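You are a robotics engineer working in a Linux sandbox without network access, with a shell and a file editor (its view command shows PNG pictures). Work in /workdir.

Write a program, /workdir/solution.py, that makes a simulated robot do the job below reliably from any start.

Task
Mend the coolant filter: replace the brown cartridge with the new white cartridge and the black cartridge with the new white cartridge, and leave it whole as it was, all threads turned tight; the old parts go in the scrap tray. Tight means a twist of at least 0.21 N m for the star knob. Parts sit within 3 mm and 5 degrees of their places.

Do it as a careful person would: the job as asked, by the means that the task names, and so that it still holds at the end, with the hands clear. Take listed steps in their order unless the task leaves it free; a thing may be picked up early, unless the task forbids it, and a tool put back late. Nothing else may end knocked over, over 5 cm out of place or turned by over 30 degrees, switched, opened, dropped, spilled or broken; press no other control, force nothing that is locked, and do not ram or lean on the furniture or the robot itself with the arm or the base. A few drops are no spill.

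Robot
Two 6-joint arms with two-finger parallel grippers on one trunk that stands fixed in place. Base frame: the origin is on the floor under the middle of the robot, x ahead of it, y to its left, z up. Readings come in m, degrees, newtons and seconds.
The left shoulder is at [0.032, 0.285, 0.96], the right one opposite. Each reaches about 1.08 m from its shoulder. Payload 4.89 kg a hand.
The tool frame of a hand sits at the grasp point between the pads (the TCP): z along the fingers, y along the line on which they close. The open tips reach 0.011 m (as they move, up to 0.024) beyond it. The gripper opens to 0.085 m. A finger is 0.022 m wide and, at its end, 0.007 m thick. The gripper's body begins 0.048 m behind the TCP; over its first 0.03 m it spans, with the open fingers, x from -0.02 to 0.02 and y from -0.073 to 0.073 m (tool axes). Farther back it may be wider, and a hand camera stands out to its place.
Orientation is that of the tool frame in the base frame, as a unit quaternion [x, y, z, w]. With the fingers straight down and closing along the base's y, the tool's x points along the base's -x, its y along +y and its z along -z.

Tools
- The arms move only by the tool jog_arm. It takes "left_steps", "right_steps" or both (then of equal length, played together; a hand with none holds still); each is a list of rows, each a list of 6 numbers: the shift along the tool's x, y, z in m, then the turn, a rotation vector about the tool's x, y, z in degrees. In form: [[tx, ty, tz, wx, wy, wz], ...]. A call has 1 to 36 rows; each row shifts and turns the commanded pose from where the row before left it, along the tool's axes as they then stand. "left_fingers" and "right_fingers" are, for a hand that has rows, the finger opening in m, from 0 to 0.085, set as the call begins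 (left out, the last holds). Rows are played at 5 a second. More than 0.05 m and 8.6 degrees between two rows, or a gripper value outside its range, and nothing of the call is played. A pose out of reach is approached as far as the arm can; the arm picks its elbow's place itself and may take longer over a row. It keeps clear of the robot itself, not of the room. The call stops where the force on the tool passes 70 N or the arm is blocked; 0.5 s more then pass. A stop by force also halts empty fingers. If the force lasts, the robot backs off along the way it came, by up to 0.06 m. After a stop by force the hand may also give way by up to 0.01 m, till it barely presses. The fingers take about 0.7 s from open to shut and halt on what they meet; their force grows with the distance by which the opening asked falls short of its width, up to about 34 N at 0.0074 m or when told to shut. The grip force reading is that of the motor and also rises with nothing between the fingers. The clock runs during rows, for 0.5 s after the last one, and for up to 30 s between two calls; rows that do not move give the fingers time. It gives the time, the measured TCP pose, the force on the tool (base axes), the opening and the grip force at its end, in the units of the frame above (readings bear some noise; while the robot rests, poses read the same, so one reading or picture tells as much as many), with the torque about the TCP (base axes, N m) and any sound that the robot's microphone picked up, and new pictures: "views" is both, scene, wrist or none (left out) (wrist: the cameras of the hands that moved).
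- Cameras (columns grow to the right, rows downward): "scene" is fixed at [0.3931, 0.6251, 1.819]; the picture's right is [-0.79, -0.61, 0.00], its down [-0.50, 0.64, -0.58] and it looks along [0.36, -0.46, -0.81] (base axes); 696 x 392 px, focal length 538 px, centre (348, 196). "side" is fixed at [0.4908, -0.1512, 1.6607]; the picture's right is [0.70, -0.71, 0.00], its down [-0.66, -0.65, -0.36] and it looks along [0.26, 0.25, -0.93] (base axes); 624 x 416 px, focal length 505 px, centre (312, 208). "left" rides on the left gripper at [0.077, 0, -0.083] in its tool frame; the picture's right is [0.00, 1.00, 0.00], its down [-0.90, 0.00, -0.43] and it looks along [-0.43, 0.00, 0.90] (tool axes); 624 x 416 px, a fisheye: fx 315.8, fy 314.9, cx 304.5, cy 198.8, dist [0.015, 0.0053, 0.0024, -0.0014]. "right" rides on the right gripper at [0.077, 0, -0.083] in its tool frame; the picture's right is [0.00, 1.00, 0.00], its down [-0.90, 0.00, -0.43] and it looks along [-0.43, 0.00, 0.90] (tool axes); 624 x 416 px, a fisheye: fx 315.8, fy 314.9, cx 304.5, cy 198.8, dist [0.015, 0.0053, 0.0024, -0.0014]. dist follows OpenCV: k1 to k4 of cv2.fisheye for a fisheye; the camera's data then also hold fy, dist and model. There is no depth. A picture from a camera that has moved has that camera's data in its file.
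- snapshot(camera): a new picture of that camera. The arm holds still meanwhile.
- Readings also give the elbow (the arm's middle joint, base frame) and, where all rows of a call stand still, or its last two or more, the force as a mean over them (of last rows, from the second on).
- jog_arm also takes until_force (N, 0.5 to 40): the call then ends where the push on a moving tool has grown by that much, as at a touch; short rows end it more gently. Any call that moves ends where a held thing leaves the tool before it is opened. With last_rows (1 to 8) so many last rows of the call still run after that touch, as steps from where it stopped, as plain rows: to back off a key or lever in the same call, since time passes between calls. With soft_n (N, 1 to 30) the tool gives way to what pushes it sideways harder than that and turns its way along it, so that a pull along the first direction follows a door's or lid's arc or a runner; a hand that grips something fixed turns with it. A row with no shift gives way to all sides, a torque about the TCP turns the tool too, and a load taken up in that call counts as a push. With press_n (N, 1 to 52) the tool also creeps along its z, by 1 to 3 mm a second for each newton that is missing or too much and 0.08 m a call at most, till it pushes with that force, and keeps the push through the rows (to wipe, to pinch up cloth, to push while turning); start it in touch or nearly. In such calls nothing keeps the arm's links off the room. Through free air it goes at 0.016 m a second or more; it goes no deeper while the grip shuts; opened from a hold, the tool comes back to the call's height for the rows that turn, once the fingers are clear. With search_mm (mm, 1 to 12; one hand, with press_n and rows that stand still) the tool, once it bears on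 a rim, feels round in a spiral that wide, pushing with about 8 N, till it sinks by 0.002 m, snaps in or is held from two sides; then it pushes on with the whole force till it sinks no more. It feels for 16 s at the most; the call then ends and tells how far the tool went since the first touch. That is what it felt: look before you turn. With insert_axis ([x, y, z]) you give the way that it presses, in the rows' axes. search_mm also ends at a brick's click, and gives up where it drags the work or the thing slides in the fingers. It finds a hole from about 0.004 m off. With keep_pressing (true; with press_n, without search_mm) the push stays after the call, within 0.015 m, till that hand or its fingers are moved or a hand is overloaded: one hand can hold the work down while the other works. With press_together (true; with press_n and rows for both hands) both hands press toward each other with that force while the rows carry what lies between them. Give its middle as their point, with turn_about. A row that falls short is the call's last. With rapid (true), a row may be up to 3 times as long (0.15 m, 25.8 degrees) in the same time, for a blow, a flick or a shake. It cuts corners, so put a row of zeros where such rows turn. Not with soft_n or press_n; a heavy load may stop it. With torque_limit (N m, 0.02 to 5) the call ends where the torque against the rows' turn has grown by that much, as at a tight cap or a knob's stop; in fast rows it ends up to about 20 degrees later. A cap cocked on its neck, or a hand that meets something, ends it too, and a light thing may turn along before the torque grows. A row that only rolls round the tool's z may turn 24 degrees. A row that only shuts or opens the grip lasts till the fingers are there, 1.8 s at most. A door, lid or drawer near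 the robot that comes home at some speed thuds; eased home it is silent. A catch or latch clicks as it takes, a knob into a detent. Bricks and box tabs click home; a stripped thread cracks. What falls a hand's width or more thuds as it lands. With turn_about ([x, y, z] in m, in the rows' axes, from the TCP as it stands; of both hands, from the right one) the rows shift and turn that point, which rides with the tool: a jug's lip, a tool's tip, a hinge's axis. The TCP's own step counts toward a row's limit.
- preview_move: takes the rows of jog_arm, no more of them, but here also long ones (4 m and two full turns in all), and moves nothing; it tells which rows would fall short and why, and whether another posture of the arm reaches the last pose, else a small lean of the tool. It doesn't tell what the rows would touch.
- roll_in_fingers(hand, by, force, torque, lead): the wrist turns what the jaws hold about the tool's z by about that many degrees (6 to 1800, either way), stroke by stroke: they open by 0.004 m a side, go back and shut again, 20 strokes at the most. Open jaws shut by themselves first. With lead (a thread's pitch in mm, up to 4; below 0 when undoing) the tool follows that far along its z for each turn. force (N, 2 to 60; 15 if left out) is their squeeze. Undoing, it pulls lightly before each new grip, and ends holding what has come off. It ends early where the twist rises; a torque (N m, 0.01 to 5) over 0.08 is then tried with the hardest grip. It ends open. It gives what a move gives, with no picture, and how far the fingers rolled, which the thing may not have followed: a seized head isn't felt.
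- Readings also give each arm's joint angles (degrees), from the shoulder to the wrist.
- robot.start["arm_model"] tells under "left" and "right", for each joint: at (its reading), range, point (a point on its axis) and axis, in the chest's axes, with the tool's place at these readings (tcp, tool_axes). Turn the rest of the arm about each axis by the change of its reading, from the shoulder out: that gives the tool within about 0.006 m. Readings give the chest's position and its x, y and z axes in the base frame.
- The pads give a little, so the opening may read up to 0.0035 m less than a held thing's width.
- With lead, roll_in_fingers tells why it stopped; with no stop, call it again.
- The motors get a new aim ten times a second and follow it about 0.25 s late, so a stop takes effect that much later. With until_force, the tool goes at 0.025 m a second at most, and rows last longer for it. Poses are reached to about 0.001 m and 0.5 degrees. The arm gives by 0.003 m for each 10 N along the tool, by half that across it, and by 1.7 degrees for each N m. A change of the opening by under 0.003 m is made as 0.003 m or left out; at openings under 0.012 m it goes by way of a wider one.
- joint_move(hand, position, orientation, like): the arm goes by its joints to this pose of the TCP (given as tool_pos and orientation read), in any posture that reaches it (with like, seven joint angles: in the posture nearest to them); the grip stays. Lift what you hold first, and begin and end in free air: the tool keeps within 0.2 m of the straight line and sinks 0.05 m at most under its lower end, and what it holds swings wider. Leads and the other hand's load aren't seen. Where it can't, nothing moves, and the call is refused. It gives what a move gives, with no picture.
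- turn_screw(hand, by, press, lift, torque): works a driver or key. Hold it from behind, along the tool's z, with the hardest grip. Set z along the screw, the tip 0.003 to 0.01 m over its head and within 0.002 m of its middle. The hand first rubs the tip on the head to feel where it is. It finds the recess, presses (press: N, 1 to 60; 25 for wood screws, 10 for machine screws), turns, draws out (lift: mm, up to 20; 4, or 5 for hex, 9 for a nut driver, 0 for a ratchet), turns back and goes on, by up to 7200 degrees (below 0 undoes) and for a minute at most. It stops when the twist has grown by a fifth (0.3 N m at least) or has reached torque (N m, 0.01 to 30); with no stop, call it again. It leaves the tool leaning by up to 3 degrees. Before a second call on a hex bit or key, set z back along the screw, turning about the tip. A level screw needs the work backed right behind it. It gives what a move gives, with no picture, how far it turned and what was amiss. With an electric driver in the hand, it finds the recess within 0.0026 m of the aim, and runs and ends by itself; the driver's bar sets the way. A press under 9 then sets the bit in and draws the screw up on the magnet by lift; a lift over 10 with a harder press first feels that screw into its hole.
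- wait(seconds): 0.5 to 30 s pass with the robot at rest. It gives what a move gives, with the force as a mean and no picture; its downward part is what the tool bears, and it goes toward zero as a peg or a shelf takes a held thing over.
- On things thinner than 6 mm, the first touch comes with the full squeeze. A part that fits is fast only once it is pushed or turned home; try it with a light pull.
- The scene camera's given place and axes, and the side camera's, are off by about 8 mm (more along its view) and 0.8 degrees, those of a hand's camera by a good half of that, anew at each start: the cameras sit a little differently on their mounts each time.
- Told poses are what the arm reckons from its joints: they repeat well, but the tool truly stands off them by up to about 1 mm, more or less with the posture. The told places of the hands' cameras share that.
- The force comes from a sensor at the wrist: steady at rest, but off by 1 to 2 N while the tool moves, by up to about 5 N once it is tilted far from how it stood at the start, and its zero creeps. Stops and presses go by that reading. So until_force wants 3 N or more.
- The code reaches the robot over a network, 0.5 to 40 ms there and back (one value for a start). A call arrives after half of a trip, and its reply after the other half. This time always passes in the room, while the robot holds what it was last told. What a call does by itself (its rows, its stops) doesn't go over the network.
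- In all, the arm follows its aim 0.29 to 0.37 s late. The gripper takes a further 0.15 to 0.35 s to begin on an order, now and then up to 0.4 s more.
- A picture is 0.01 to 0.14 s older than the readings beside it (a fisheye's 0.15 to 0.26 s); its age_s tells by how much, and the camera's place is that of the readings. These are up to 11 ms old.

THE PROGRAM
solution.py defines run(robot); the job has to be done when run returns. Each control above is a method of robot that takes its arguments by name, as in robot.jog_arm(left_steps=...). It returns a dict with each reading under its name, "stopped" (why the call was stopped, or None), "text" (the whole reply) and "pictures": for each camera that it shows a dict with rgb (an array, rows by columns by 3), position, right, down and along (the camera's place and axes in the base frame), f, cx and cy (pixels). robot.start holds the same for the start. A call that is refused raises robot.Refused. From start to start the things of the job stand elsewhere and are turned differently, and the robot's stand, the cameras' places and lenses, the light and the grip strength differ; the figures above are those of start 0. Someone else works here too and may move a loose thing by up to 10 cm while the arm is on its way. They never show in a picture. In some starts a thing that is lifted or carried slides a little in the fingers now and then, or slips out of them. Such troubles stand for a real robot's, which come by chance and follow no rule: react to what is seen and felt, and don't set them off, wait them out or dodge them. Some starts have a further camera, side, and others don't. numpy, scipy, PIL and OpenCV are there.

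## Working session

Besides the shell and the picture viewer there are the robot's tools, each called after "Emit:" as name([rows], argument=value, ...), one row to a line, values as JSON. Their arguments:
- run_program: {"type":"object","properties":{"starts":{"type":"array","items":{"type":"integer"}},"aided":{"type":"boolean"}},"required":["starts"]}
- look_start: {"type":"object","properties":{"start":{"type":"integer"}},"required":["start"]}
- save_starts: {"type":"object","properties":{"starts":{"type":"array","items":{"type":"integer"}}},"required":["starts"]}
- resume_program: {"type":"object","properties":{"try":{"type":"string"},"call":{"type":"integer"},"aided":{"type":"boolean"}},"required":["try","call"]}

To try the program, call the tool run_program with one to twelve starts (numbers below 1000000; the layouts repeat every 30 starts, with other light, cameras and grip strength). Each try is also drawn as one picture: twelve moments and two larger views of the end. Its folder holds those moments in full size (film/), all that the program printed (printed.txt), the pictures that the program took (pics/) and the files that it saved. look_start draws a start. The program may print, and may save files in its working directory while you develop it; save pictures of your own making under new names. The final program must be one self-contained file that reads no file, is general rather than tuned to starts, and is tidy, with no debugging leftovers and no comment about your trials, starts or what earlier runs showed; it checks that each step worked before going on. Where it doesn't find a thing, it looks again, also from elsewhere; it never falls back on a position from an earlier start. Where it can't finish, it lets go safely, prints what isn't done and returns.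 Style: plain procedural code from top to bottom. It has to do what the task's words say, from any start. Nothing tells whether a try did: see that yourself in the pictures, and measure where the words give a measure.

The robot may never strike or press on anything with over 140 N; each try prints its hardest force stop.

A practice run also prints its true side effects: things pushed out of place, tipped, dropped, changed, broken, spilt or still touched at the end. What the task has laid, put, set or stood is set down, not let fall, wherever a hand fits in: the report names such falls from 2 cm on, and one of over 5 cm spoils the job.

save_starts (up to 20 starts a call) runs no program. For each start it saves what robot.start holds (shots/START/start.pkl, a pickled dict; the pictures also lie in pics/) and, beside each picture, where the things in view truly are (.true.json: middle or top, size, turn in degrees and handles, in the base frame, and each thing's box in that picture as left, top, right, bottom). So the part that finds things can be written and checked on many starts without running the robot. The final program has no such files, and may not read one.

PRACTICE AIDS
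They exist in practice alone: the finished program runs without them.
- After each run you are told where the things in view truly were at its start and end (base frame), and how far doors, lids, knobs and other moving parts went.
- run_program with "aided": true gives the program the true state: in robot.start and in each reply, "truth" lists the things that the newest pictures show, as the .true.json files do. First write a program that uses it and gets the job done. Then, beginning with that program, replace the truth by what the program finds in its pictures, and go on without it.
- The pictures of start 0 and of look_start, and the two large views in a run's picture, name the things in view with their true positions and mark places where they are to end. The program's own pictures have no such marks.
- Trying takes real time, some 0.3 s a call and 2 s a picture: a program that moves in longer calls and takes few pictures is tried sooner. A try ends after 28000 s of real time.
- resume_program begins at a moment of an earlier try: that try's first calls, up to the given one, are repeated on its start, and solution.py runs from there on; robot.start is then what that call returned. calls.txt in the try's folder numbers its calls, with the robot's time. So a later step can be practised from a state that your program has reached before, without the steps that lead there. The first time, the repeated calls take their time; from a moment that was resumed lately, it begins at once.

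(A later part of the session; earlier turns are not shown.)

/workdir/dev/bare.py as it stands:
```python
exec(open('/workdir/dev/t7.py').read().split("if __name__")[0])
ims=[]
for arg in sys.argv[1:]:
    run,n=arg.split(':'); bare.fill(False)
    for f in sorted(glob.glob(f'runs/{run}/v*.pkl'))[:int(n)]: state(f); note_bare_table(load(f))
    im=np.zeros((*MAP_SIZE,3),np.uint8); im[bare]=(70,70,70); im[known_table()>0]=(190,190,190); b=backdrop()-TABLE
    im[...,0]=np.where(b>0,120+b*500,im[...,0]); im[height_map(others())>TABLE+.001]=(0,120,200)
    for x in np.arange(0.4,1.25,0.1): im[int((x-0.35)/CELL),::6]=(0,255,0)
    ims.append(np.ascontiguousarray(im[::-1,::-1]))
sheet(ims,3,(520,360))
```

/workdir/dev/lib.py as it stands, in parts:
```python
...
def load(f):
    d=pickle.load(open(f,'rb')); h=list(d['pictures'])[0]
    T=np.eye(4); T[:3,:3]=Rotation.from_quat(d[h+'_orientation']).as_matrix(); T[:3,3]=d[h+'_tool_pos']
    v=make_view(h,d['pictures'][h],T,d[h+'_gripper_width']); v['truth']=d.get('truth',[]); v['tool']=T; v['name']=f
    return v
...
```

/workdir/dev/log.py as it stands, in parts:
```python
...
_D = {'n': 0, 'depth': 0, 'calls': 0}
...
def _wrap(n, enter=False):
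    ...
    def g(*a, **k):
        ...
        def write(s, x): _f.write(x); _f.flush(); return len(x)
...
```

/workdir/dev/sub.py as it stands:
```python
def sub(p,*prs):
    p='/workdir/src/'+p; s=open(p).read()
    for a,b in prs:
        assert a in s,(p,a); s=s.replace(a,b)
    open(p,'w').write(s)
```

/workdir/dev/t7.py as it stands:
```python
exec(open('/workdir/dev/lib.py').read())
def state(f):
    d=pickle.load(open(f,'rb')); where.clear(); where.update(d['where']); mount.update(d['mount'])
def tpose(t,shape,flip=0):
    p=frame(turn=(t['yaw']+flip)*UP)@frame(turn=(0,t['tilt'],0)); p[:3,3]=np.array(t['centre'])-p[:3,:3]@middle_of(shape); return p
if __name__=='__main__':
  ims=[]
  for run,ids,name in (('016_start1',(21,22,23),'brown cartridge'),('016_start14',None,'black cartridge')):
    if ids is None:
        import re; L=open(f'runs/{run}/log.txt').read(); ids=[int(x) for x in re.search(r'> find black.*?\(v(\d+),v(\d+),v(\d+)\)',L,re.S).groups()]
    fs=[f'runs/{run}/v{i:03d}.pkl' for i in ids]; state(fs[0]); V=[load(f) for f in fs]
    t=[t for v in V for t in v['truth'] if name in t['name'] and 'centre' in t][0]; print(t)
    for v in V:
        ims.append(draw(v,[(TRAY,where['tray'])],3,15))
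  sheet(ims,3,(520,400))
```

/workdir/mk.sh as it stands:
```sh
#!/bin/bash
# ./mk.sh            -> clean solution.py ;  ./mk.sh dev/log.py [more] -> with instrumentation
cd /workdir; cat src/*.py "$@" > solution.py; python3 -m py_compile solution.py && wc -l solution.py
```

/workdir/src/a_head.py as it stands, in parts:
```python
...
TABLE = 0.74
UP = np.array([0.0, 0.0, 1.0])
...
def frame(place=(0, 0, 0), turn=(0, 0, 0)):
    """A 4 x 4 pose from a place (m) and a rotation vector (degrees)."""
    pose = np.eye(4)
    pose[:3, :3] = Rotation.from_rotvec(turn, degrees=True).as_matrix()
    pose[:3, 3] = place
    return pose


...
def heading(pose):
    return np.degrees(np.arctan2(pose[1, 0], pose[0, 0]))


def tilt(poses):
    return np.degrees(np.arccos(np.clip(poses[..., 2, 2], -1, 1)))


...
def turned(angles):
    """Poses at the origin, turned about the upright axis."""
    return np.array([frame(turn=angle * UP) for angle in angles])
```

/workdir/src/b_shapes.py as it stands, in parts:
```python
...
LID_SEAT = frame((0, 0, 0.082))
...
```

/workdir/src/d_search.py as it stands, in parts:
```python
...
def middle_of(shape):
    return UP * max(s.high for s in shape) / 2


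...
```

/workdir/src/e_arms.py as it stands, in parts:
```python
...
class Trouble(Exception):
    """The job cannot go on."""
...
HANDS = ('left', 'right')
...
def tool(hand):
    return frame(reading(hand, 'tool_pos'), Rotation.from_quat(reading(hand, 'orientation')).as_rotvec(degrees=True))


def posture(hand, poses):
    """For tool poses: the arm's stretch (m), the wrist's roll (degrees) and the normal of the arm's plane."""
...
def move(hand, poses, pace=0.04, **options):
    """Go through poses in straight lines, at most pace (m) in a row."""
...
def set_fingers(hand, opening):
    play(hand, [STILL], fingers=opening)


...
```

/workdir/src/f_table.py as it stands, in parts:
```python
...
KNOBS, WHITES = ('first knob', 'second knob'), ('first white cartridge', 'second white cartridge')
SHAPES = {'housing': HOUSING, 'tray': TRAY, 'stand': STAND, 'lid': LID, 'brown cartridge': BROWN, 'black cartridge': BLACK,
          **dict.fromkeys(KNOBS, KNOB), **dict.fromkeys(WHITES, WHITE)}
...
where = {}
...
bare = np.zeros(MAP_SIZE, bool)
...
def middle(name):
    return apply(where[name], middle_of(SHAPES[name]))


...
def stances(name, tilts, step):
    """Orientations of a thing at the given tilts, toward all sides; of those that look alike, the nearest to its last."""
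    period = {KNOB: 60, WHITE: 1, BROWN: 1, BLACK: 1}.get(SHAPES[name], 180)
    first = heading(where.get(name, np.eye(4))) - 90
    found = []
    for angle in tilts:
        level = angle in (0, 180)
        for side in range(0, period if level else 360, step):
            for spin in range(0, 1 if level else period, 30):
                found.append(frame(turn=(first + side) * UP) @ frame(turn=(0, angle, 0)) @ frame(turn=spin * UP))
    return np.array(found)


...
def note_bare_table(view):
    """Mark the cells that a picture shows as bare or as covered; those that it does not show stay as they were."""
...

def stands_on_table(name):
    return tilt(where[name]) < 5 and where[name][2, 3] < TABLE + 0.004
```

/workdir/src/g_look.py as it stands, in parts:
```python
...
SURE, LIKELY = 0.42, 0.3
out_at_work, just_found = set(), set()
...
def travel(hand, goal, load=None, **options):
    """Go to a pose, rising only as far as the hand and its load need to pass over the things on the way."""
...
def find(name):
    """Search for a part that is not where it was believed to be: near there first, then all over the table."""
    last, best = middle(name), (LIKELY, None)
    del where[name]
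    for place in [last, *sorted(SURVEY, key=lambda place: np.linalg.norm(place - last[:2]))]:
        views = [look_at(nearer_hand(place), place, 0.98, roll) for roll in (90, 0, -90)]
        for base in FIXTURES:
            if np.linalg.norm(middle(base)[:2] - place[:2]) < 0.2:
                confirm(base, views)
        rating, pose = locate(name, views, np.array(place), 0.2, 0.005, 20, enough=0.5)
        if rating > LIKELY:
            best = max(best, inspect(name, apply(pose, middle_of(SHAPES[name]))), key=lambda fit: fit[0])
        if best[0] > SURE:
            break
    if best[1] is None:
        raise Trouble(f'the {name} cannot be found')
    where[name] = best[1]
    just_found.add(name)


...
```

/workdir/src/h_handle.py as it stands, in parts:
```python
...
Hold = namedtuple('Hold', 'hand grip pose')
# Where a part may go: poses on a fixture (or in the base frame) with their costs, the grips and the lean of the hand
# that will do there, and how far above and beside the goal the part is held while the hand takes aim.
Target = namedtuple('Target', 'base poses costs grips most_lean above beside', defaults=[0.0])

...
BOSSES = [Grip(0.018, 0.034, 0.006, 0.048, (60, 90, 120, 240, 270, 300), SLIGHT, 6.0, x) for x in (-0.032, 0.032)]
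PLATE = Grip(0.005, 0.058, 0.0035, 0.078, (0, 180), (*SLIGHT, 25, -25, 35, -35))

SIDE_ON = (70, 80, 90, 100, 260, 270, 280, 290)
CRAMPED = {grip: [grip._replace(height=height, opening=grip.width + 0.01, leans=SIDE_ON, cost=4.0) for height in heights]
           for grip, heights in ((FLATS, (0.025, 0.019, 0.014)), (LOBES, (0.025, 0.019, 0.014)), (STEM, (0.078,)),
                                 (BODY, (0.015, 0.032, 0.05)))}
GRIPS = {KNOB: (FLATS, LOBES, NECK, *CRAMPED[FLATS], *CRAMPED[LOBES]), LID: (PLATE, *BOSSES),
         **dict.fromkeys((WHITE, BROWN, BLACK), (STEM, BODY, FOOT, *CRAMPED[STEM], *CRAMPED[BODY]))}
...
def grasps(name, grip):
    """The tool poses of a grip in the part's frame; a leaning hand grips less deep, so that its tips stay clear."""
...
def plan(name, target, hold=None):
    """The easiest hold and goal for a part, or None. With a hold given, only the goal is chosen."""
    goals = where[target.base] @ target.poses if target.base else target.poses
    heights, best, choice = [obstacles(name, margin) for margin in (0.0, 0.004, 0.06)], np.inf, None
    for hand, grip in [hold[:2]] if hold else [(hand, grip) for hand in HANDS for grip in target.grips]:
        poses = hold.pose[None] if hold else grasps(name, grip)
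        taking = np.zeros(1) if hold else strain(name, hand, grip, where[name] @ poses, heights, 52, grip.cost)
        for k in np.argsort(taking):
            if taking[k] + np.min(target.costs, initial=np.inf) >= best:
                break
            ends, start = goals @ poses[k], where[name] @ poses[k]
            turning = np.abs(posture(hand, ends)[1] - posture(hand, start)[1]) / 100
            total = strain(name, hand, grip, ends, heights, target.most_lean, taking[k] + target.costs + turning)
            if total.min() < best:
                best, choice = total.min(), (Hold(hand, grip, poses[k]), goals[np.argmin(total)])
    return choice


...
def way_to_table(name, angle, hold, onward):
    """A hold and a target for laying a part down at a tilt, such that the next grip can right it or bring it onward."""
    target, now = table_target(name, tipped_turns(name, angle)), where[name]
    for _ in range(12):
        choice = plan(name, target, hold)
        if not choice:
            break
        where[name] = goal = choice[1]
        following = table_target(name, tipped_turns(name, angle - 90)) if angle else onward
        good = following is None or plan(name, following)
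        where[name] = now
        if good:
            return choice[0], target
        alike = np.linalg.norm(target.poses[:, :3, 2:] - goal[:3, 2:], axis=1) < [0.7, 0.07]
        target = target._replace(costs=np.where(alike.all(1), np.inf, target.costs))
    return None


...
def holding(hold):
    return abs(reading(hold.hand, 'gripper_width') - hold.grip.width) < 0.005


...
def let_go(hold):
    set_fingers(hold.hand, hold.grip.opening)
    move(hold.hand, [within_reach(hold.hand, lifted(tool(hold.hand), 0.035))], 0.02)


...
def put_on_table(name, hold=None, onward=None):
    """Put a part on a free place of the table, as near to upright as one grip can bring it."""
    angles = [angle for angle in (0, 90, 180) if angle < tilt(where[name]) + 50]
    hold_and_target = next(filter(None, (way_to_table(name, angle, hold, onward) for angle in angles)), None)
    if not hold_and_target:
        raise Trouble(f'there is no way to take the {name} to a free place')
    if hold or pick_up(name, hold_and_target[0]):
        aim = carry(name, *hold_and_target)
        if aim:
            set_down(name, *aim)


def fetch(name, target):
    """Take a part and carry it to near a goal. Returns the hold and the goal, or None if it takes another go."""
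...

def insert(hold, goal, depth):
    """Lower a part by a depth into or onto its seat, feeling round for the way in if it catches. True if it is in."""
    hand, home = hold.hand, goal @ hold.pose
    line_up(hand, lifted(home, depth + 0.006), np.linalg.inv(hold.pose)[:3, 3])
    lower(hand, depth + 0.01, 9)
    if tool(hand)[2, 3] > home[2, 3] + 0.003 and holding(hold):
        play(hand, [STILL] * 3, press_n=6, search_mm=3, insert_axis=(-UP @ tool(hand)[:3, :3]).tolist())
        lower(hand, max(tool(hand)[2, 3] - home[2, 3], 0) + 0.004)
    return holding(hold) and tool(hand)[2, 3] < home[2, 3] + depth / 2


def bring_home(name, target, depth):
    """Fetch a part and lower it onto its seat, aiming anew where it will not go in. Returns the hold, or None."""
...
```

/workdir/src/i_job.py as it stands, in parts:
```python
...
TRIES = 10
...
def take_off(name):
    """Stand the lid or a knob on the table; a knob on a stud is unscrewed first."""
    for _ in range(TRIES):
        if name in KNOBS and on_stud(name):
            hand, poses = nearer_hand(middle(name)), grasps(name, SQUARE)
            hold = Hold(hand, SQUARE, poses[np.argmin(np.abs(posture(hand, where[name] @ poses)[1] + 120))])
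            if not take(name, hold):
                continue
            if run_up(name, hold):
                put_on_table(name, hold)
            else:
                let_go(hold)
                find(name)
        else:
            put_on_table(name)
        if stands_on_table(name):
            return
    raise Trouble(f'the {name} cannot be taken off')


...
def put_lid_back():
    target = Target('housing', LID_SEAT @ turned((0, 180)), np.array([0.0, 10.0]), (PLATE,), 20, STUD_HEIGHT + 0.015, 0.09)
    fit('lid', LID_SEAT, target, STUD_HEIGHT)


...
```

```bash
cd /workdir && cat > /tmp/e.py <<'EOF'
exec(open('/workdir/dev/sub.py').read())
sub('f_table.py',
('''def stands_on_table(name):
    return tilt(where[name]) < 5 and where[name][2, 3] < TABLE + 0.004
''','''def stands_on_table(name):
    """Whether a part stands upright on the table; the lid may also lie on its back."""
    level = tilt(where[name]) < 5 or (name == 'lid' and tilt(where[name]) > 175)
    return level and middle(name)[2] < TABLE + middle_of(SHAPES[name])[2] + 0.004
'''),
('''    """Orientations of a thing at the given tilts, toward all sides; of those that look alike, the nearest to its last."""''',
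'''    """Orientations of a thing at the given tilts, toward all sides; of those that look alike, only one."""'''))
sub('g_look.py',
('''    last, best = middle(name), (LIKELY, None)
    del where[name]
''','''    last, best = middle(name), (LIKELY, None)
    lengthwise = where.pop(name)[:3, 0]
'''),
('''    where[name] = best[1]
''','''    where[name] = max(best[1] @ turned((0, 180)), key=lambda pose: pose[:3, 0] @ lengthwise)
'''))
sub('h_handle.py',
('''# that will do there, and how far above and beside the goal the part is held while the hand takes aim.
Target = namedtuple('Target', 'base poses costs grips most_lean above beside', defaults=[0.0])''',
'''# that will do there, how far above and beside the goal the part is held while the hand takes aim, and which hands.
Target = namedtuple('Target', 'base poses costs grips most_lean above beside hands', defaults=[0.0, HANDS])'''),
('''
SIDE_ON = (''','''UNDERSIDE = PLATE._replace(depth=0.008, leans=range(150, 211, 10))
GIVING = [PLATE._replace(depth=0.018, turns=[turn], leans=[225], x=x) for turn, x in ((0, 0.025), (180, -0.025))]
TAKING = [PLATE._replace(depth=0.018, turns=[turn], leans=[45], x=x) for turn, x in ((0, 0.025), (180, -0.025))]

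SIDE_ON = ('''),
("LID: (PLATE, *BOSSES),","LID: (PLATE, UNDERSIDE, *BOSSES),"),
("for hand in HANDS for grip in target.grips]","for hand in target.hands for grip in target.grips]"),
("angle - 90)) if angle else onward","angle - 90)) if angle and name != 'lid' else onward"),
("    angles = [angle for angle in (0, 90, 180) if angle < tilt(where[name]) + 50]\n","    angles = (0, 180) if name == 'lid' else (0, 90, 180)\n"))
EOF
python3 /tmp/e.py && cat > /tmp/a.py <<'EOF'
exec(open('/workdir/dev/t7.py').read().split("if __name__")[0])
where['lid']=np.eye(4)
for turn in (0,180):
  for lean in (45,-45,135,225):
    p=grasps('lid',PLATE._replace(turns=[turn],leans=[lean]))[0]; print(turn,lean,'way',p[:3,2].round(2),'cam',p[:3,0].round(2))
EOF
python3 /tmp/a.py
```

```text
0 45 way [-0.71  0.   -0.71] cam [-0.71  0.    0.71]
0 -45 way [ 0.71  0.   -0.71] cam [-0.71  0.   -0.71]
0 135 way [-0.71  0.    0.71] cam [0.71 0.   0.71]
0 225 way [0.71 0.   0.71] cam [ 0.71  0.   -0.71]
180 45 way [ 0.71 -0.   -0.71] cam [ 0.71 -0.    0.71]
180 -45 way [-0.71  0.   -0.71] cam [ 0.71 -0.   -0.71]
180 135 way [ 0.71 -0.    0.71] cam [-0.71  0.    0.71]
180 225 way [-0.71  0.    0.71] cam [-0.71  0.   -0.71]
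```

```bash
cd /workdir && cat > /tmp/e.py <<'EOF'
exec(open('/workdir/dev/sub.py').read())
s=open('/workdir/src/h_handle.py').read()
a=s.index('def insert(')
s=s[:a]+'''def hand_over(name, given, taken):
    """Pass a held part to the other hand. Returns the hold that has it then."""
    grasp, back = where[name] @ taken.pose, frame((0, 0, -0.09))
    out_at_work.discard(given.hand)
    travel(taken.hand, grasp @ back, fingers=0.085)
    out_at_work.add(given.hand)
    if not move(taken.hand, [grasp], 0.005, until_force=6):
        set_fingers(taken.hand, 0.0)
    keeper, other = (taken, given) if holding(taken) else (given, taken)
    set_fingers(other.hand, 0.085)
    move(other.hand, [tool(other.hand) @ back], 0.015)
    return keeper


def turn_lid_over():
    """Right the lid: one hand holds it up on end, the other takes it by its top side and lays it down."""
    meetings = []
    for hand, side in zip(HANDS, (90, -90)):
        on_end = frame((middle('housing')[0] - 0.06, 0.0, 0.98), (side, 0, 0)) @ turned((90, -90))
        meetings.append(Target(None, on_end, 0.0, GIVING, 50, 0.0, hands=[hand]))
    aim = fetch('lid', next((target for target in meetings if plan('lid', target)), meetings[0]))
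    if aim:
        given, grip = aim[0], TAKING[int(where['lid'][2, 0] < 0)]
        taken = Hold(HANDS[given.hand == 'left'], grip, grasps('lid', grip)[0])
        put_on_table('lid', hand_over('lid', given, taken))


'''+s[a:]
open('/workdir/src/h_handle.py','w').write(s)
sub('i_job.py',
('''    for _ in range(TRIES):
        hold = bring_home(name, target, depth)
        if hold:
            let_go(hold)
            is_seated''','''    for _ in range(TRIES):
        if name == 'lid' and tilt(where[name]) > 135:
            turn_lid_over()
            continue
        hold = bring_home(name, target, depth)
        if hold:
            let_go(hold)
            is_seated'''),
("Target('housing', LID_SEAT @ turned((0, 180)), np.array([0.0, 10.0]), (PLATE,), 20,","Target('housing', LID_SEAT[None], 0.0, (PLATE,), 20,"))
EOF
python3 /tmp/e.py && cat > dev/flip.py <<'EOF'

# ---- DEV: flip the lid on its back by a reverse hand-over, then go straight to putting it back
for _n in 'hand_over turn_lid_over'.split(): _wrap(_n, True)
def open_housing():
    global GIVING, TAKING
    for knob in KNOBS: take_off(knob)
    take_off('lid')
    G, T = GIVING, TAKING
    GIVING = [g._replace(depth=0.011) for g in T]
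    for hand, side in zip(HANDS, (-90, 90)):
        on_end = frame((middle('housing')[0] - 0.06, 0.0, 0.98), (side, 0, 0)) @ turned((90, -90))
        target = Target(None, on_end, 0.0, GIVING, 50, 0.0, hands=[hand])
        if plan('lid', target): break
    aim = fetch('lid', target)
    grip = G[int(where['lid'][2, 0] > 0)]
    _D['loud'] = True
    put_on_table('lid', hand_over('lid', aim[0], Hold(HANDS[aim[0].hand == 'left'], grip, grasps('lid', grip)[0])))
    GIVING = G
    put_lid_back()
    raise Trouble('test over')
EOF
./mk.sh dev/log.py dev/flip.py && cat > /tmp/a.py <<'EOF'
exec(open('/workdir/dev/t7.py').read().split("if __name__")[0])
def setup(run,n=None):
    fs=sorted(glob.glob(f'runs/{run}/v*.pkl'))[:n]; bare.fill(False)
    for f in fs[:14]+fs[-8:]: state(f); note_bare_table(load(f))
def show(c): return None if not c else (c[0].hand,c[0].grip.x,c[0].grip.height,round(180-tilt(where[name]@c[0].pose)),(c[1][:3,3].round(3),round(heading(c[1])),np.round(posture(c[0].hand,c[1]@c[0].pose)[:2],2)) if not isinstance(c[1],Target) else show(plan(name,c[1],c[0])))
name='lid'
for run,p,y in (('021_start33',(0.8327,0.1257,0.7643),99.2),('021_start50',(0.8079,0.0251,0.7644),125.1)):
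    setup(run); where['lid']=frame(p,y*UP)@frame(turn=(180,0,0))
    for hand, side in zip(HANDS, (90, -90)):
        on_end = frame((middle('housing')[0] - 0.06, 0.0, 0.98), (side, 0, 0)) @ turned((90, -90))
        T=Target(None, on_end, 0.0, GIVING, 50, 0.0, hands=[hand]); t0=time.time()
        print(run,hand,show(plan(name,T)),show(way_to_table(name,180,None,T)),round(time.time()-t0,1))
EOF
python3 /tmp/a.py
```

```text
1622 solution.py
021_start33 left ('left', 0.025, 0.005, 45, (array([0.653, 0.   , 0.98 ]), -45, array([  0.55, -75.12]))) ('left', 0.0, 0.005, 0, ('left', 0.0, 0.005, 0, (array([0.773, 0.366, 0.763]), -165, array([0.6 , 8.55])))) 3.4
021_start33 right ('right', 0.025, 0.005, 45, (array([0.653, 0.   , 0.98 ]), 45, array([ 0.55, 75.12]))) None 5.5
021_start50 left ('left', -0.025, 0.005, 45, (array([0.699, 0.   , 0.98 ]), 45, array([  0.59, -76.13]))) ('left', 0.0, 0.005, 0, ('left', 0.0, 0.005, 0, (array([0.708, 0.105, 0.763]), 150, array([  0.61, -14.8 ])))) 2.6
021_start50 right ('right', -0.025, 0.005, 45, (array([0.699, 0.   , 0.98 ]), -45, array([ 0.59, 76.13]))) ('left', 0.0, 0.005, 0, ('left', 0.0, 0.005, 0, (array([0.768, 0.065, 0.763]), 150, array([  0.68, -13.12])))) 2.1
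```

Emit:
run_program(starts=[42,35], aided=true)

```text
start 42: the program ran to its end; ended at 382 s after 171 calls; force stops 0; side effects: none; picture: runs/022_start42/film.png
truly, at the start (base frame, m): filter housing middle [0.733, -0.035, 0.793], turned -53.0 degrees; white cartridge middle [0.74, 0.151, 0.788], turned -94.0 degrees; white cartridge middle [0.815, 0.146, 0.788], turned -94.0 degrees; filter lid middle [0.733, -0.035, 0.835], turned -53.0 degrees; star knob middle [0.69, 0.023, 0.848], turned -53.0 degrees; star knob middle [0.776, -0.093, 0.848], turned -53.0 degrees; scrap tray top [0.756, -0.251, 0.746], turned -77.0 degrees; scrap tray middle [0.756, -0.251, 0.759], turned -77.0 degrees; blue hose plug middle [0.628, 0.46, 0.747], turned 170.0 degrees; yellow hose plug middle [0.656, 0.46, 0.747], turned 170.0 degrees; blue hose plug middle [0.684, 0.46, 0.747], turned 170.0 degrees; yellow hose plug middle [0.712, 0.46, 0.747], turned 170.0 degrees; blue hose plug middle [0.74, 0.46, 0.747], turned 170.0 degrees; yellow hose plug middle [0.768, 0.46, 0.747], turned 170.0 degrees; cartridge stand middle [0.777, 0.148, 0.749], turned -94.0 degrees; blue hose plug middle [0.796, 0.46, 0.747], turned 170.0 degrees
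truly, at the end (base frame, m): filter housing middle [0.733, -0.035, 0.793], turned -53.0 degrees; white cartridge middle [0.74, 0.151, 0.788], turned -94.0 degrees; white cartridge middle [0.815, 0.146, 0.788], turned -94.0 degrees; filter lid middle [0.733, 0.265, 0.753], turned 0.0 degrees; star knob middle [0.649, 0.102, 0.755], turned -11.0 degrees; star knob middle [0.656, -0.134, 0.755], turned 67.0 degrees; brown cartridge middle [0.714, -0.01, 0.799], turned -53.0 degrees; black cartridge middle [0.752, -0.061, 0.799], turned -53.0 degrees; scrap tray top [0.756, -0.251, 0.746], turned -77.0 degrees; blue hose plug middle [0.628, 0.46, 0.747], turned 170.0 degrees; yellow hose plug middle [0.656, 0.46, 0.747], turned 170.0 degrees; blue hose plug middle [0.684, 0.46, 0.747], turned 170.0 degrees; yellow hose plug middle [0.712, 0.46, 0.747], turned 170.0 degrees; blue hose plug middle [0.74, 0.46, 0.747], turned 170.0 degrees; scrap tray middle [0.756, -0.251, 0.759], turned -77.0 degrees; yellow hose plug middle [0.768, 0.46, 0.747], turned 170.0 degrees
Stopped: there is no way to take the lid to a free place. Not done: open the housing, replace the brown cartri

start 35: the program ran to its end; ended at 383 s after 172 calls; force stops 0; side effects: none; picture: runs/022_start35/film.png
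truly, at the start (base frame, m): filter housing middle [0.891, 0.084, 0.793], turned -100.0 degrees; white cartridge middle [0.864, 0.333, 0.788], turned -117.0 degrees; white cartridge middle [0.932, 0.299, 0.788], turned -117.0 degrees; filter lid middle [0.891, 0.084, 0.835], turned -100.0 degrees; star knob middle [0.903, 0.155, 0.848], turned -100.0 degrees; star knob middle [0.878, 0.013, 0.848], turned -100.0 degrees; scrap tray top [0.909, -0.151, 0.746], turned -84.0 degrees; blue hose plug middle [0.728, 0.56, 0.747], turned 170.0 degrees; yellow hose plug middle [0.756, 0.56, 0.747], turned 170.0 degrees; blue hose plug middle [0.784, 0.56, 0.747], turned 170.0 degrees; yellow hose plug middle [0.812, 0.56, 0.747], turned 170.0 degrees; blue hose plug middle [0.84, 0.56, 0.747], turned 170.0 degrees; cartridge stand middle [0.898, 0.316, 0.749], turned -117.0 degrees; yellow hose plug middle [0.868, 0.56, 0.747], turned 170.0 degrees
truly, at the end (base frame, m): filter housing middle [0.891, 0.083, 0.793], turned -100.0 degrees; white cartridge middle [0.864, 0.333, 0.788], turned -117.0 degrees; white cartridge middle [0.932, 0.299, 0.788], turned -117.0 degrees; filter lid middle [0.95, 0.444, 0.753], turned -15.0 degrees; star knob middle [0.822, 0.233, 0.755], turned -23.0 degrees; star knob middle [0.76, 0.012, 0.755], turned 36.0 degrees; brown cartridge middle [0.896, 0.115, 0.799], turned -100.0 degrees; black cartridge middle [0.885, 0.052, 0.799], turned -100.0 degrees; scrap tray top [0.909, -0.151, 0.746], turned -84.0 degrees; blue hose plug middle [0.728, 0.56, 0.747], turned 170.0 degrees; yellow hose plug middle [0.756, 0.56, 0.747], turned 170.0 degrees; blue hose plug middle [0.784, 0.56, 0.747], turned 170.0 degrees; yellow hose plug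 middle [0.812, 0.56, 0.747], turned 170.0 degrees; cartridge stand middle [0.898, 0.316, 0.749], turned -117.0 degrees
Stopped: there is no way to take the lid to a free place. Not done: open the housing, replace the brown cartri
```

```bash
cd /workdir && for s in 42 35; do echo == $s; n=$(grep -n "> take_off lid" runs/022_start$s/log.txt | head -1 | cut -d: -f1); tail -n +$((n+14)) runs/022_start$s/log.txt | grep -v "confirm" | cut -c1-330 | head -n 30 ; done
```

```text
== 42
 356.6 c160 .. > set_down lid l:0.058:[0.0003 0.0004 0.0207 y-179.9 t179.3] [0.7327 0.2647 0.7400 y-0.0 t0.0]
 362.5 c166 ... l 10 {'until_force': 4} [0.7333 0.2648 0.7600 y179.9 t179.7] F [-0.6, 0.0, -2.2] Tz 0.01 w 0.0581 stopped in row 5 (left hand): the force on the tool changed by as much as was asked; the commanded p
 362.5 c166 ...  lower left 0.0260 = 0.0135  q cpu0.0
 365.5 c169   plan lid T:None:2 = None  q cpu0.1
 365.5 c169   plan lid T:None:2 = None  q cpu0.1
 365.5 c169   plan lid T:None:2 = None  q cpu0.1
 365.5 c169  > put_on_table lid
 365.5 c169 .  plan lid T:None:1198 = (l:0.058:[-0.0000 0.0000 0.0205 y180.0 t180.0],[0.7329 0.2639 0.7400 y-0.0 t0.0])  q cpu0.3
 365.5 c169 .  plan lid T:None:2 = None  q cpu0.1
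 365.5 c169 .  plan lid T:None:1198 = (l:0.058:[-0.0000 0.0000 0.0205 y180.0 t180.0],[0.7929 0.3039 0.7400 y-0.0 t0.0])  q cpu0.3
 365.5 c169 .  plan lid T:None:2 = None  q cpu0.2
 365.5 c169 .  plan lid T:None:1198 = (l:0.058:[-0.0000 0.0000 0.0205 y180.0 t180.0],[0.8529 0.2639 0.7400 y-0.0 t0.0])  q cpu0.3
 365.5 c169 .  plan lid T:None:2 = None  q cpu0.1
 365.5 c169 .  plan lid T:None:1198 = (l:0.058:[-0.0000 0.0000 0.0205 y180.0 t180.0],[0.6729 0.3039 0.7400 y75.0 t0.0])  q cpu0.4
 365.5 c169 .  plan lid T:None:2 = None  q cpu0.1
 365.5 c169 .  plan lid T:None:1198 = (l:0.058:[-0.0000 0.0000 0.0205 y180.0 t180.0],[0.7329 0.3439 0.7400 y-0.0 t0.0])  q cpu0.3
 365.5 c169 .  plan lid T:None:2 = None  q cpu0.1
 365.5 c169 .  plan lid T:None:1198 = (l:0.058:[-0.0000 0.0000 0.0205 y180.0 t180.0],[0.9129 0.3039 0.7400 y-0.0 t0.0])  q cpu0.3
 365.5 c169 .  plan lid T:None:2 = None  q cpu0.1
 365.5 c169 .  plan lid T:None:1198 = (l:0.058:[-0.0000 0.0000 0.0205 y180.0 t180.0],[0.6329 0.2439 0.7400 y-90.0 t0.0])  q cpu0.4
 365.5 c169 .  plan lid T:None:2 = None  q cpu0.1
 365.5 c169 .  plan lid T:None:1198 = (l:0.058:[-0.0000 0.0000 0.0205 y180.0 t180.0],[0.8529 0.3439 0.7400 y-15.0 t0.0])  q cpu0.4
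 365.5 c169 .  plan lid T:None:2 = None  q cpu0.1
 365.5 c169 .  plan lid T:None:1198 = (l:0.058:[-0.0000 0.0000 0.0205 y180.0 t180.0],[0.9529 0.2439 0.7400 y-30.0 t0.0])  q cpu0.4
 365.5 c169 .  plan lid T:None:2 = None  q cpu0.1
 365.5 c169 .  plan lid T:None:1198 = (l:0.058:[-0.0030 0.0000 0.0221 y180.0 t170.0],[0.9929 0.1839 0.7400 y-0.0 t0.0])  q cpu1.4
 365.5 c169 .  plan lid T:None:2 = None  q cpu0.1
 365.5 c169 .  plan lid T:None:1198 = (l:0.058:[-0.0047 0.0000 0.0227 y180.0 t165.0],[1.0329 0.2439 0.7400 y-15.0 t0.0])  q cpu2.1
 365.5 c169 .  plan lid T:None:2 = None  q cpu0.1
 365.5 c169 .  plan lid T:None:1198 = None  q cpu0.1
== 35
 367.0 c165 .. > set_down lid l:0.058:[-0.0006 0.0010 0.0203 y179.6 t179.6] [0.9510 0.4427 0.7400 y-15.0 t0.0]
 369.8 c167 ... l 10 {'until_force': 4} [0.9511 0.4440 0.7600 y164.5 t179.5] F [-0.2, -0.4, -1.9] Tz -0.02 w 0.058 stopped in row 5 (left hand): the force on the tool changed by as much as was asked; the commanded p
 369.8 c167 ...  lower left 0.0260 = 0.0140  q cpu0.0
 372.9 c170   plan lid T:None:2 = None  q cpu0.1
 372.9 c170   plan lid T:None:2 = None  q cpu0.1
 372.9 c170   plan lid T:None:2 = None  q cpu0.1
 372.9 c170  > put_on_table lid
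 372.9 c170 .  plan lid T:None:30 = (l:0.058:[-0.0000 0.0000 0.0205 y180.0 t180.0],[0.9513 0.4429 0.7400 y-15.0 t0.0])  q cpu0.2
 372.9 c170 .  plan lid T:None:2 = None  q cpu0.2
 372.9 c170 .  plan lid T:None:30 = (l:0.058:[-0.0000 0.0000 0.0205 y180.0 t180.0],[0.8913 0.4829 0.7400 y15.0 t0.0])  q cpu0.2
 372.9 c170 .  plan lid T:None:2 = None  q cpu0.1
 372.9 c170 .  plan lid T:None:30 = None  q cpu0.3
 372.9 c170 .  plan lid T:None:30 = None  q cpu0.3
Stopped: there is no way to take the lid to a free place. Not done: open the housing, replace the brown cartridge, replace the black cartridge, put the lid back, tighten the first knob, tighten the second knob.
```

```bash
cd /workdir && sed -i 's/depth=0.011/depth=0.0035/' dev/flip.py && ./mk.sh dev/log.py dev/flip.py && grep -h -m1 "plan lid T:None" runs/02[012]*/log.txt | awk '{printf "%s ", $5}'; sed -i 's/im\[known_table()>0\]=(190,190,190);/im[known_table()>0]=(190,190,190); im[front_edge()]=(255,255,0);/' dev/bare.py; python3 dev/bare.py 022_start35:8 022_start35:17 021_start50:17 021_start59:8 021_start45:8 021_start47:8
```

```text
1622 solution.py
T:None:155 T:None:138 T:None:173 T:None:377 T:None:243 T:None:423 T:None:495 T:None:396 T:None:347 T:None:137 T:None:86 T:None:974 T:None:856 lid lid 
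```

Emit:
run_program(starts=[42,35], aided=true)

```text
start 42: the program ran to its end; ended at 484 s after 207 calls; force stops 0; side effects: none; picture: runs/023_start42/film.png
truly, at the start (base frame, m): filter housing middle [0.733, -0.035, 0.793], turned -53.0 degrees; white cartridge middle [0.74, 0.151, 0.788], turned -94.0 degrees; white cartridge middle [0.815, 0.146, 0.788], turned -94.0 degrees; filter lid middle [0.733, -0.035, 0.835], turned -53.0 degrees; star knob middle [0.69, 0.023, 0.848], turned -53.0 degrees; star knob middle [0.776, -0.093, 0.848], turned -53.0 degrees; scrap tray top [0.756, -0.251, 0.746], turned -77.0 degrees; scrap tray middle [0.756, -0.251, 0.759], turned -77.0 degrees; blue hose plug middle [0.628, 0.46, 0.747], turned 170.0 degrees; yellow hose plug middle [0.656, 0.46, 0.747], turned 170.0 degrees; blue hose plug middle [0.684, 0.46, 0.747], turned 170.0 degrees; yellow hose plug middle [0.712, 0.46, 0.747], turned 170.0 degrees; blue hose plug middle [0.74, 0.46, 0.747], turned 170.0 degrees; yellow hose plug middle [0.768, 0.46, 0.747], turned 170.0 degrees; cartridge stand middle [0.777, 0.148, 0.749], turned -94.0 degrees; blue hose plug middle [0.796, 0.46, 0.747], turned 170.0 degrees
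truly, at the end (base frame, m): filter housing middle [0.733, -0.035, 0.793], turned -53.0 degrees; white cartridge middle [0.74, 0.149, 0.788], turned -93.0 degrees; white cartridge middle [0.816, 0.145, 0.788], turned -94.0 degrees; filter lid middle [0.717, 0.199, 0.755], turned -152.0 degrees; star knob middle [0.649, 0.101, 0.755], turned -11.0 degrees; star knob middle [0.655, -0.133, 0.755], turned 67.0 degrees; brown cartridge middle [0.714, -0.01, 0.799], turned -53.0 degrees; black cartridge middle [0.752, -0.061, 0.799], turned -53.0 degrees; scrap tray top [0.756, -0.251, 0.746], turned -77.0 degrees; blue hose plug middle [0.628, 0.46, 0.747], turned 170.0 degrees; yellow hose plug middle [0.656, 0.46, 0.747], turned 170.0 degrees; blue hose plug middle [0.684, 0.46, 0.747], turned 170.0 degrees; yellow hose plug middle [0.712, 0.46, 0.747], turned 170.0 degrees; blue hose plug middle [0.74, 0.46, 0.747], turned 170.0 degrees; scrap tray middle [0.756, -0.251, 0.759], turned -77.0 degrees; yellow hose plug middle [0.768, 0.46, 0.747], turned 170.0 degrees
Stopped: there is no way to take the lid to a free place. Not done: open the housing, replace the brown cartri

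start 35: the program ran to its end; ended at 482 s after 205 calls; force stops 0; side effects: none; picture: runs/023_start35/film.png
truly, at the start (base frame, m): filter housing middle [0.891, 0.084, 0.793], turned -100.0 degrees; white cartridge middle [0.864, 0.333, 0.788], turned -117.0 degrees; white cartridge middle [0.932, 0.299, 0.788], turned -117.0 degrees; filter lid middle [0.891, 0.084, 0.835], turned -100.0 degrees; star knob middle [0.903, 0.155, 0.848], turned -100.0 degrees; star knob middle [0.878, 0.013, 0.848], turned -100.0 degrees; scrap tray top [0.909, -0.151, 0.746], turned -84.0 degrees; blue hose plug middle [0.728, 0.56, 0.747], turned 170.0 degrees; yellow hose plug middle [0.756, 0.56, 0.747], turned 170.0 degrees; blue hose plug middle [0.784, 0.56, 0.747], turned 170.0 degrees; yellow hose plug middle [0.812, 0.56, 0.747], turned 170.0 degrees; blue hose plug middle [0.84, 0.56, 0.747], turned 170.0 degrees; cartridge stand middle [0.898, 0.316, 0.749], turned -117.0 degrees; yellow hose plug middle [0.868, 0.56, 0.747], turned 170.0 degrees
truly, at the end (base frame, m): filter housing middle [0.891, 0.083, 0.793], turned -100.0 degrees; white cartridge middle [0.864, 0.333, 0.788], turned -117.0 degrees; white cartridge middle [0.932, 0.299, 0.788], turned -117.0 degrees; filter lid middle [0.842, -0.094, 0.771], turned 121.0 degrees; star knob middle [0.822, 0.234, 0.755], turned -19.0 degrees; star knob middle [0.759, 0.011, 0.755], turned 36.0 degrees; brown cartridge middle [0.896, 0.114, 0.799], turned -100.0 degrees; black cartridge middle [0.886, 0.051, 0.799], turned -100.0 degrees; scrap tray top [0.911, -0.159, 0.746], turned -84.0 degrees; blue hose plug middle [0.728, 0.56, 0.747], turned 170.0 degrees; yellow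 hose plug middle [0.756, 0.56, 0.747], turned 170.0 degrees; blue hose plug middle [0.784, 0.56, 0.747], turned 170.0 degrees; yellow hose plug middle [0.812, 0.56, 0.747], turned 170.0 degrees; cartridge stand middle [0.898, 0.316, 0.749], turned -117.0 degrees
Stopped: there is no way to take the lid to a free place. Not done: open the housing, replace the brown cartri
```

```bash
cd /workdir && for s in 42 35; do echo == $s; n=$(grep -n "> hand_over" runs/023_start$s/log.txt | head -1 | cut -d: -f1); tail -n +$((n-7)) runs/023_start$s/log.txt | grep -v "confirm\|best_fit" | cut -c1-300 | head -n 26 ; done
```

```text
== 42
 371.8 c172  < take = True [0.7326 0.2642 0.7386 y0.4 t0.0] ERR [ 0.6 -1.8 -1.4] Ty0.0 Tt0 q 0.71 cpu0.4
 373.1 c173  l 3 {'until_force': 8} [0.7752 0.2648 0.7750 y-179.8 t136.7] F [-0.6, 1.5, -2.3] Tz 0.07 w 0.0581 
 373.1 c173   lift_clear lid l:0.058:[0.0414 0.0000 0.0214 y180.0 t135.0] = True [0.7344 0.2646 0.7524 y0.3 t1.7] ERR [ 2.  -1.4 12.4] Ty0.0 Tt0 q cpu0.0
 373.1 c173  > carry lid l:0.058:[0.0414 0.0000 0.0214 y180.0 t135.0] T:None:2
 373.1 c173 .  plan lid T:None:2 = (l:0.058:[0.0414 0.0000 0.0214 y180.0 t135.0],[0.6729 0.0000 0.9800 y-45.0 t90.0])  q cpu0.1
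 380.4 c175 .  grip_as_seen lid l:0.058:[0.0414 0.0000 0.0214 y180.0 t135.0] = l:0.058:[0.0420 -0.0000 0.0217 y-179.3 t135.9] [0.6725 -0.0001 0.9794 y-137.1 t89.2] ERR [-0.5 -1.1  0.6] Ty-124.0 Tt89 q 0.54 0.54 0.24 0.20 cpu0.3
 380.4 c175  < carry = (l:0.058:[0.0420 -0.0000 0.0217 y-179.3 t135.9],[0.6729 0.0000 0.9800 y-45.0 t90.0]) [0.6725 -0.0001 0.9794 y-137.1 t89.2] ERR [-0.5 -1.1  0.6] Ty-124.0 Tt89 q 0.54 0.54 0.24 0.20 cpu0.7
 380.4 c175  > hand_over lid l:0.058:[0.0420 -0.0000 0.0217 y-179.3 t135.9] r:0.058:[-0.0187 -0.0000 -0.0013 y180.0 t45.0]
 384.4 c176 . r 14 {} [0.6712 -0.0650 1.0236 y-89.0 t134.1] F [0.1, 0.0, -2.0] Tz 0.02 w 0.0851 
 388.6 c177 . r 18 {'until_force': 6} [0.6735 -0.0011 0.9609 y-89.2 t134.1] F [0.0, -0.5, -1.8] Tz 0.01 w 0.0851 
 390.6 c178 . r 1 {} [0.6733 -0.0011 0.9609 y-89.1 t134.0] F [-0.6, -0.3, -1.7] Tz -0.04 w 0.0581 
 392.1 c179 . l 1 {} [0.6720 0.0211 1.0217 y89.7 t134.9] F [0.1, 1.5, -2.7] Tz 0.03 w 0.0851 
 394.1 c180 . l 7 {} [0.6721 0.0852 1.0857 y89.9 t134.9] F [0.0, 0.9, -3.0] Tz 0.02 w 0.0851 
 394.1 c180  < hand_over = r:0.058:[-0.0187 -0.0000 -0.0013 y180.0 t45.0] [0.6725 -0.0001 0.9794 y-137.1 t89.2] ERR [-0.5 -1.1  0.6] Ty-124.0 Tt89 q cpu0.2
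 394.1 c180  > put_on_table lid r:0.058:[-0.0187 -0.0000 -0.0013 y180.0 t45.0]
 394.1 c180 .  plan lid T:None:692 = None  q cpu0.1
 394.1 c180 .  plan lid T:None:702 = (r:0.058:[-0.0187 -0.0000 -0.0013 y180.0 t45.0],[0.6925 0.2729 0.7633 y165.9 t180.0])  q cpu0.2
 394.1 c180 . > carry lid r:0.058:[-0.0187 -0.0000 -0.0013 y180.0 t45.0] T:None:702
 394.1 c180 ..  plan lid T:None:702 = (r:0.058:[-0.0187 -0.0000 -0.0013 y180.0 t45.0],[0.6925 0.2729 0.7633 y165.9 t180.0])  q cpu0.2
 401.6 c181 .. l 16 {} [0.5499 0.3598 1.0306 y-171.1 t179.8] F [-0.1, -0.2, 0.6] Tz 0.0 w 0.0851 
 406.2 c182 .. r 24 {} [0.7058 0.2326 0.9329 y-27.9 t139.7] F [0.0, 1.2, -0.7] Tz -0.15 w 0.0581 
 407.0 c183 .. r 1 {'views': 'wrist'} [0.7059 0.2325 0.9327 y-27.9 t139.7] F [-0.2, 1.3, -0.9] Tz -0.16 w 0.0581 
 407.0 c183 ..  grip_as_seen lid r:0.058:[-0.0187 -0.0000 -0.0013 y180.0 t45.0] = r:0.058:[-0.0191 0.0002 -0.0044 y-179.6 t45.2] [0.6876 0.2390 0.9304 y162.4 t167.3] ERR [ 0.1 -0.2 -1.3] Ty162.0 Tt167 q 0.53 0.53 0.46 0.30 cpu0.1
 407.0 c183 . < carry = (r:0.058:[-0.0191 0.0002 -0.0044 y-179.6 t45.2],[0.6925 0.2729 0.7633 y165.9 t180.0]) [0.6876 0.2390 0.9304 y162.4 t167.3] ERR [ 0.1 -0.2 -1.3] Ty162.0 Tt167 q 0.53 0.53 0.46 0.30 cpu0.6
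 407.0 c183 . > set_down lid r:0.058:[-0.0191 0.0002 -0.0044 y-179.6 t45.2] [0.6925 0.2729 0.7633 y165.9 t180.0]
 408.1 c184 .. r 8 {} [0.7063 0.2326 0.9307 y-27.9 t139.7] F [-0.2, 1.3, -0.8] Tz -0.15 w 0.0581 
== 35
 373.6 c162  < take = True [0.9497 0.4440 0.7384 y-15.3 t0.0] ERR [-0.3  0.  -1.6] Ty-15.0 Tt0 q 0.65 cpu0.5
 374.9 c163  l 3 {'until_force': 8} [0.9095 0.4548 0.7738 y-15.3 t135.3] F [0.8, -3.8, -3.5] Tz 0.33 w 0.058 
 374.9 c163   lift_clear lid l:0.058:[-0.0414 0.0000 0.0214 y-0.0 t135.0] = True [0.9494 0.4439 0.7521 y-15.3 t0.3] ERR [-0.6 -0.1 12.1] Ty-15.0 Tt0 q cpu0.0
 374.9 c163  > carry lid l:0.058:[-0.0414 0.0000 0.0214 y-0.0 t135.0] T:None:2
 374.9 c163 .  plan lid T:None:2 = (l:0.058:[-0.0414 0.0000 0.0214 y-0.0 t135.0],[0.8317 0.0000 0.9800 y45.0 t90.0])  q cpu0.2
 385.1 c166 .  grip_as_seen lid l:0.058:[-0.0414 0.0000 0.0214 y-0.0 t135.0] = l:0.058:[-0.0413 0.0001 0.0216 y-0.2 t134.6] [0.8296 0.0007 0.9813 y-92.1 t90.5] ERR [ 0.6 -0.3  0.1] Ty-65.0 Tt90 q 0.49 0.26 0.18 0.17 cpu0.2
 385.1 c166  < carry = (l:0.058:[-0.0413 0.0001 0.0216 y-0.2 t134.6],[0.8317 0.0000 0.9800 y45.0 t90.0]) [0.8296 0.0007 0.9813 y-92.1 t90.5] ERR [ 0.6 -0.3  0.1] Ty-65.0 Tt90 q 0.49 0.26 0.18 0.17 cpu0.7
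 385.1 c166  > hand_over lid l:0.058:[-0.0413 0.0001 0.0216 y-0.2 t134.6] r:0.058:[0.0189 0.0000 -0.0011 y0.0 t45.0]
 389.1 c167 . r 14 {} [0.8297 -0.0625 1.0264 y-89.8 t135.5] F [1.9, 0.8, 1.8] Tz 0.18 w 0.0851 
 393.3 c168 . r 18 {'until_force': 6} [0.8297 -0.0013 0.9632 y-89.9 t135.5] F [2.1, 0.8, 1.4] Tz 0.2 w 0.0851 
 395.6 c169 . r 1 {} [0.8296 -0.0016 0.9632 y-89.9 t135.5] F [0.9, 0.5, 1.9] Tz 0.21 w 0.058 
 396.9 c170 . l 1 {} [0.8297 0.0228 1.0225 y89.7 t134.9] F [-2.4, -0.2, -2.8] Tz 0.25 w 0.0851 
 398.9 c171 . l 7 {} [0.8299 0.0867 1.0854 y89.7 t134.9] F [-2.5, -0.1, -3.0] Tz 0.25 w 0.0851 
 398.9 c171  < hand_over = r:0.058:[0.0189 0.0000 -0.0011 y0.0 t45.0] [0.8296 0.0007 0.9813 y-92.1 t90.5] ERR [ 0.6 -0.3  0.1] Ty-65.0 Tt90 q cpu0.2
 398.9 c171  > put_on_table lid r:0.058:[0.0189 0.0000 -0.0011 y0.0 t45.0]
 398.9 c171 .  plan lid T:None:173 = None  q cpu0.1
 398.9 c171 .  plan lid T:None:174 = (r:0.058:[0.0189 0.0000 -0.0011 y0.0 t45.0],[0.7496 0.1337 0.7633 y90.0 t180.0])  q cpu0.1
 398.9 c171 . > carry lid r:0.058:[0.0189 0.0000 -0.0011 y0.0 t45.0] T:None:174
 398.9 c171 ..  plan lid T:None:174 = (r:0.058:[0.0189 0.0000 -0.0011 y0.0 t45.0],[0.7496 0.1337 0.7633 y90.0 t180.0])  q cpu0.1
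 406.3 c172 .. l 16 {} [0.5501 0.3610 1.0292 y-171.4 t179.7] F [-0.6, -0.6, 0.5] Tz 0.0 w 0.0851 
 413.6 c173 .. r 28 {} [0.7503 0.1511 0.7860 y90.0 t135.2] F [1.8, 0.9, 1.6] Tz 0.17 w 0.058 
 414.4 c174 .. r 1 {'views': 'wrist'} [0.7503 0.1510 0.7859 y90.0 t135.2] F [1.9, 0.8, 1.7] Tz 0.17 w 0.058 
 414.4 c174 ..  grip_as_seen lid r:0.058:[0.0189 0.0000 -0.0011 y0.0 t45.0] = r:0.058:[0.0194 0.0003 -0.0042 y-0.0 t44.5] [0.7500 0.1316 0.7816 y90.0 t179.7] ERR [ 0.  -0.3 -2.4] Ty90.0 Tt180 q 0.52 0.54 0.50 0.46 cpu0.2
 414.4 c174 . < carry = (r:0.058:[0.0194 0.0003 -0.0042 y-0.0 t44.5],[0.7496 0.1337 0.7633 y90.0 t180.0]) [0.7500 0.1316 0.7816 y90.0 t179.7] ERR [ 0.  -0.3 -2.4] Ty90.0 Tt180 q 0.52 0.54 0.50 0.46 cpu0.6
 414.4 c174 . > set_down lid r:0.058:[0.0194 0.0003 -0.0042 y-0.0 t44.5] [0.7496 0.1337 0.7633 y90.0 t180.0]
 415.6 c175 .. r 1 {} [0.7499 0.1536 0.7794 y90.0 t135.2] F [1.5, 0.7, 1.7] Tz 0.15 w 0.058 
```

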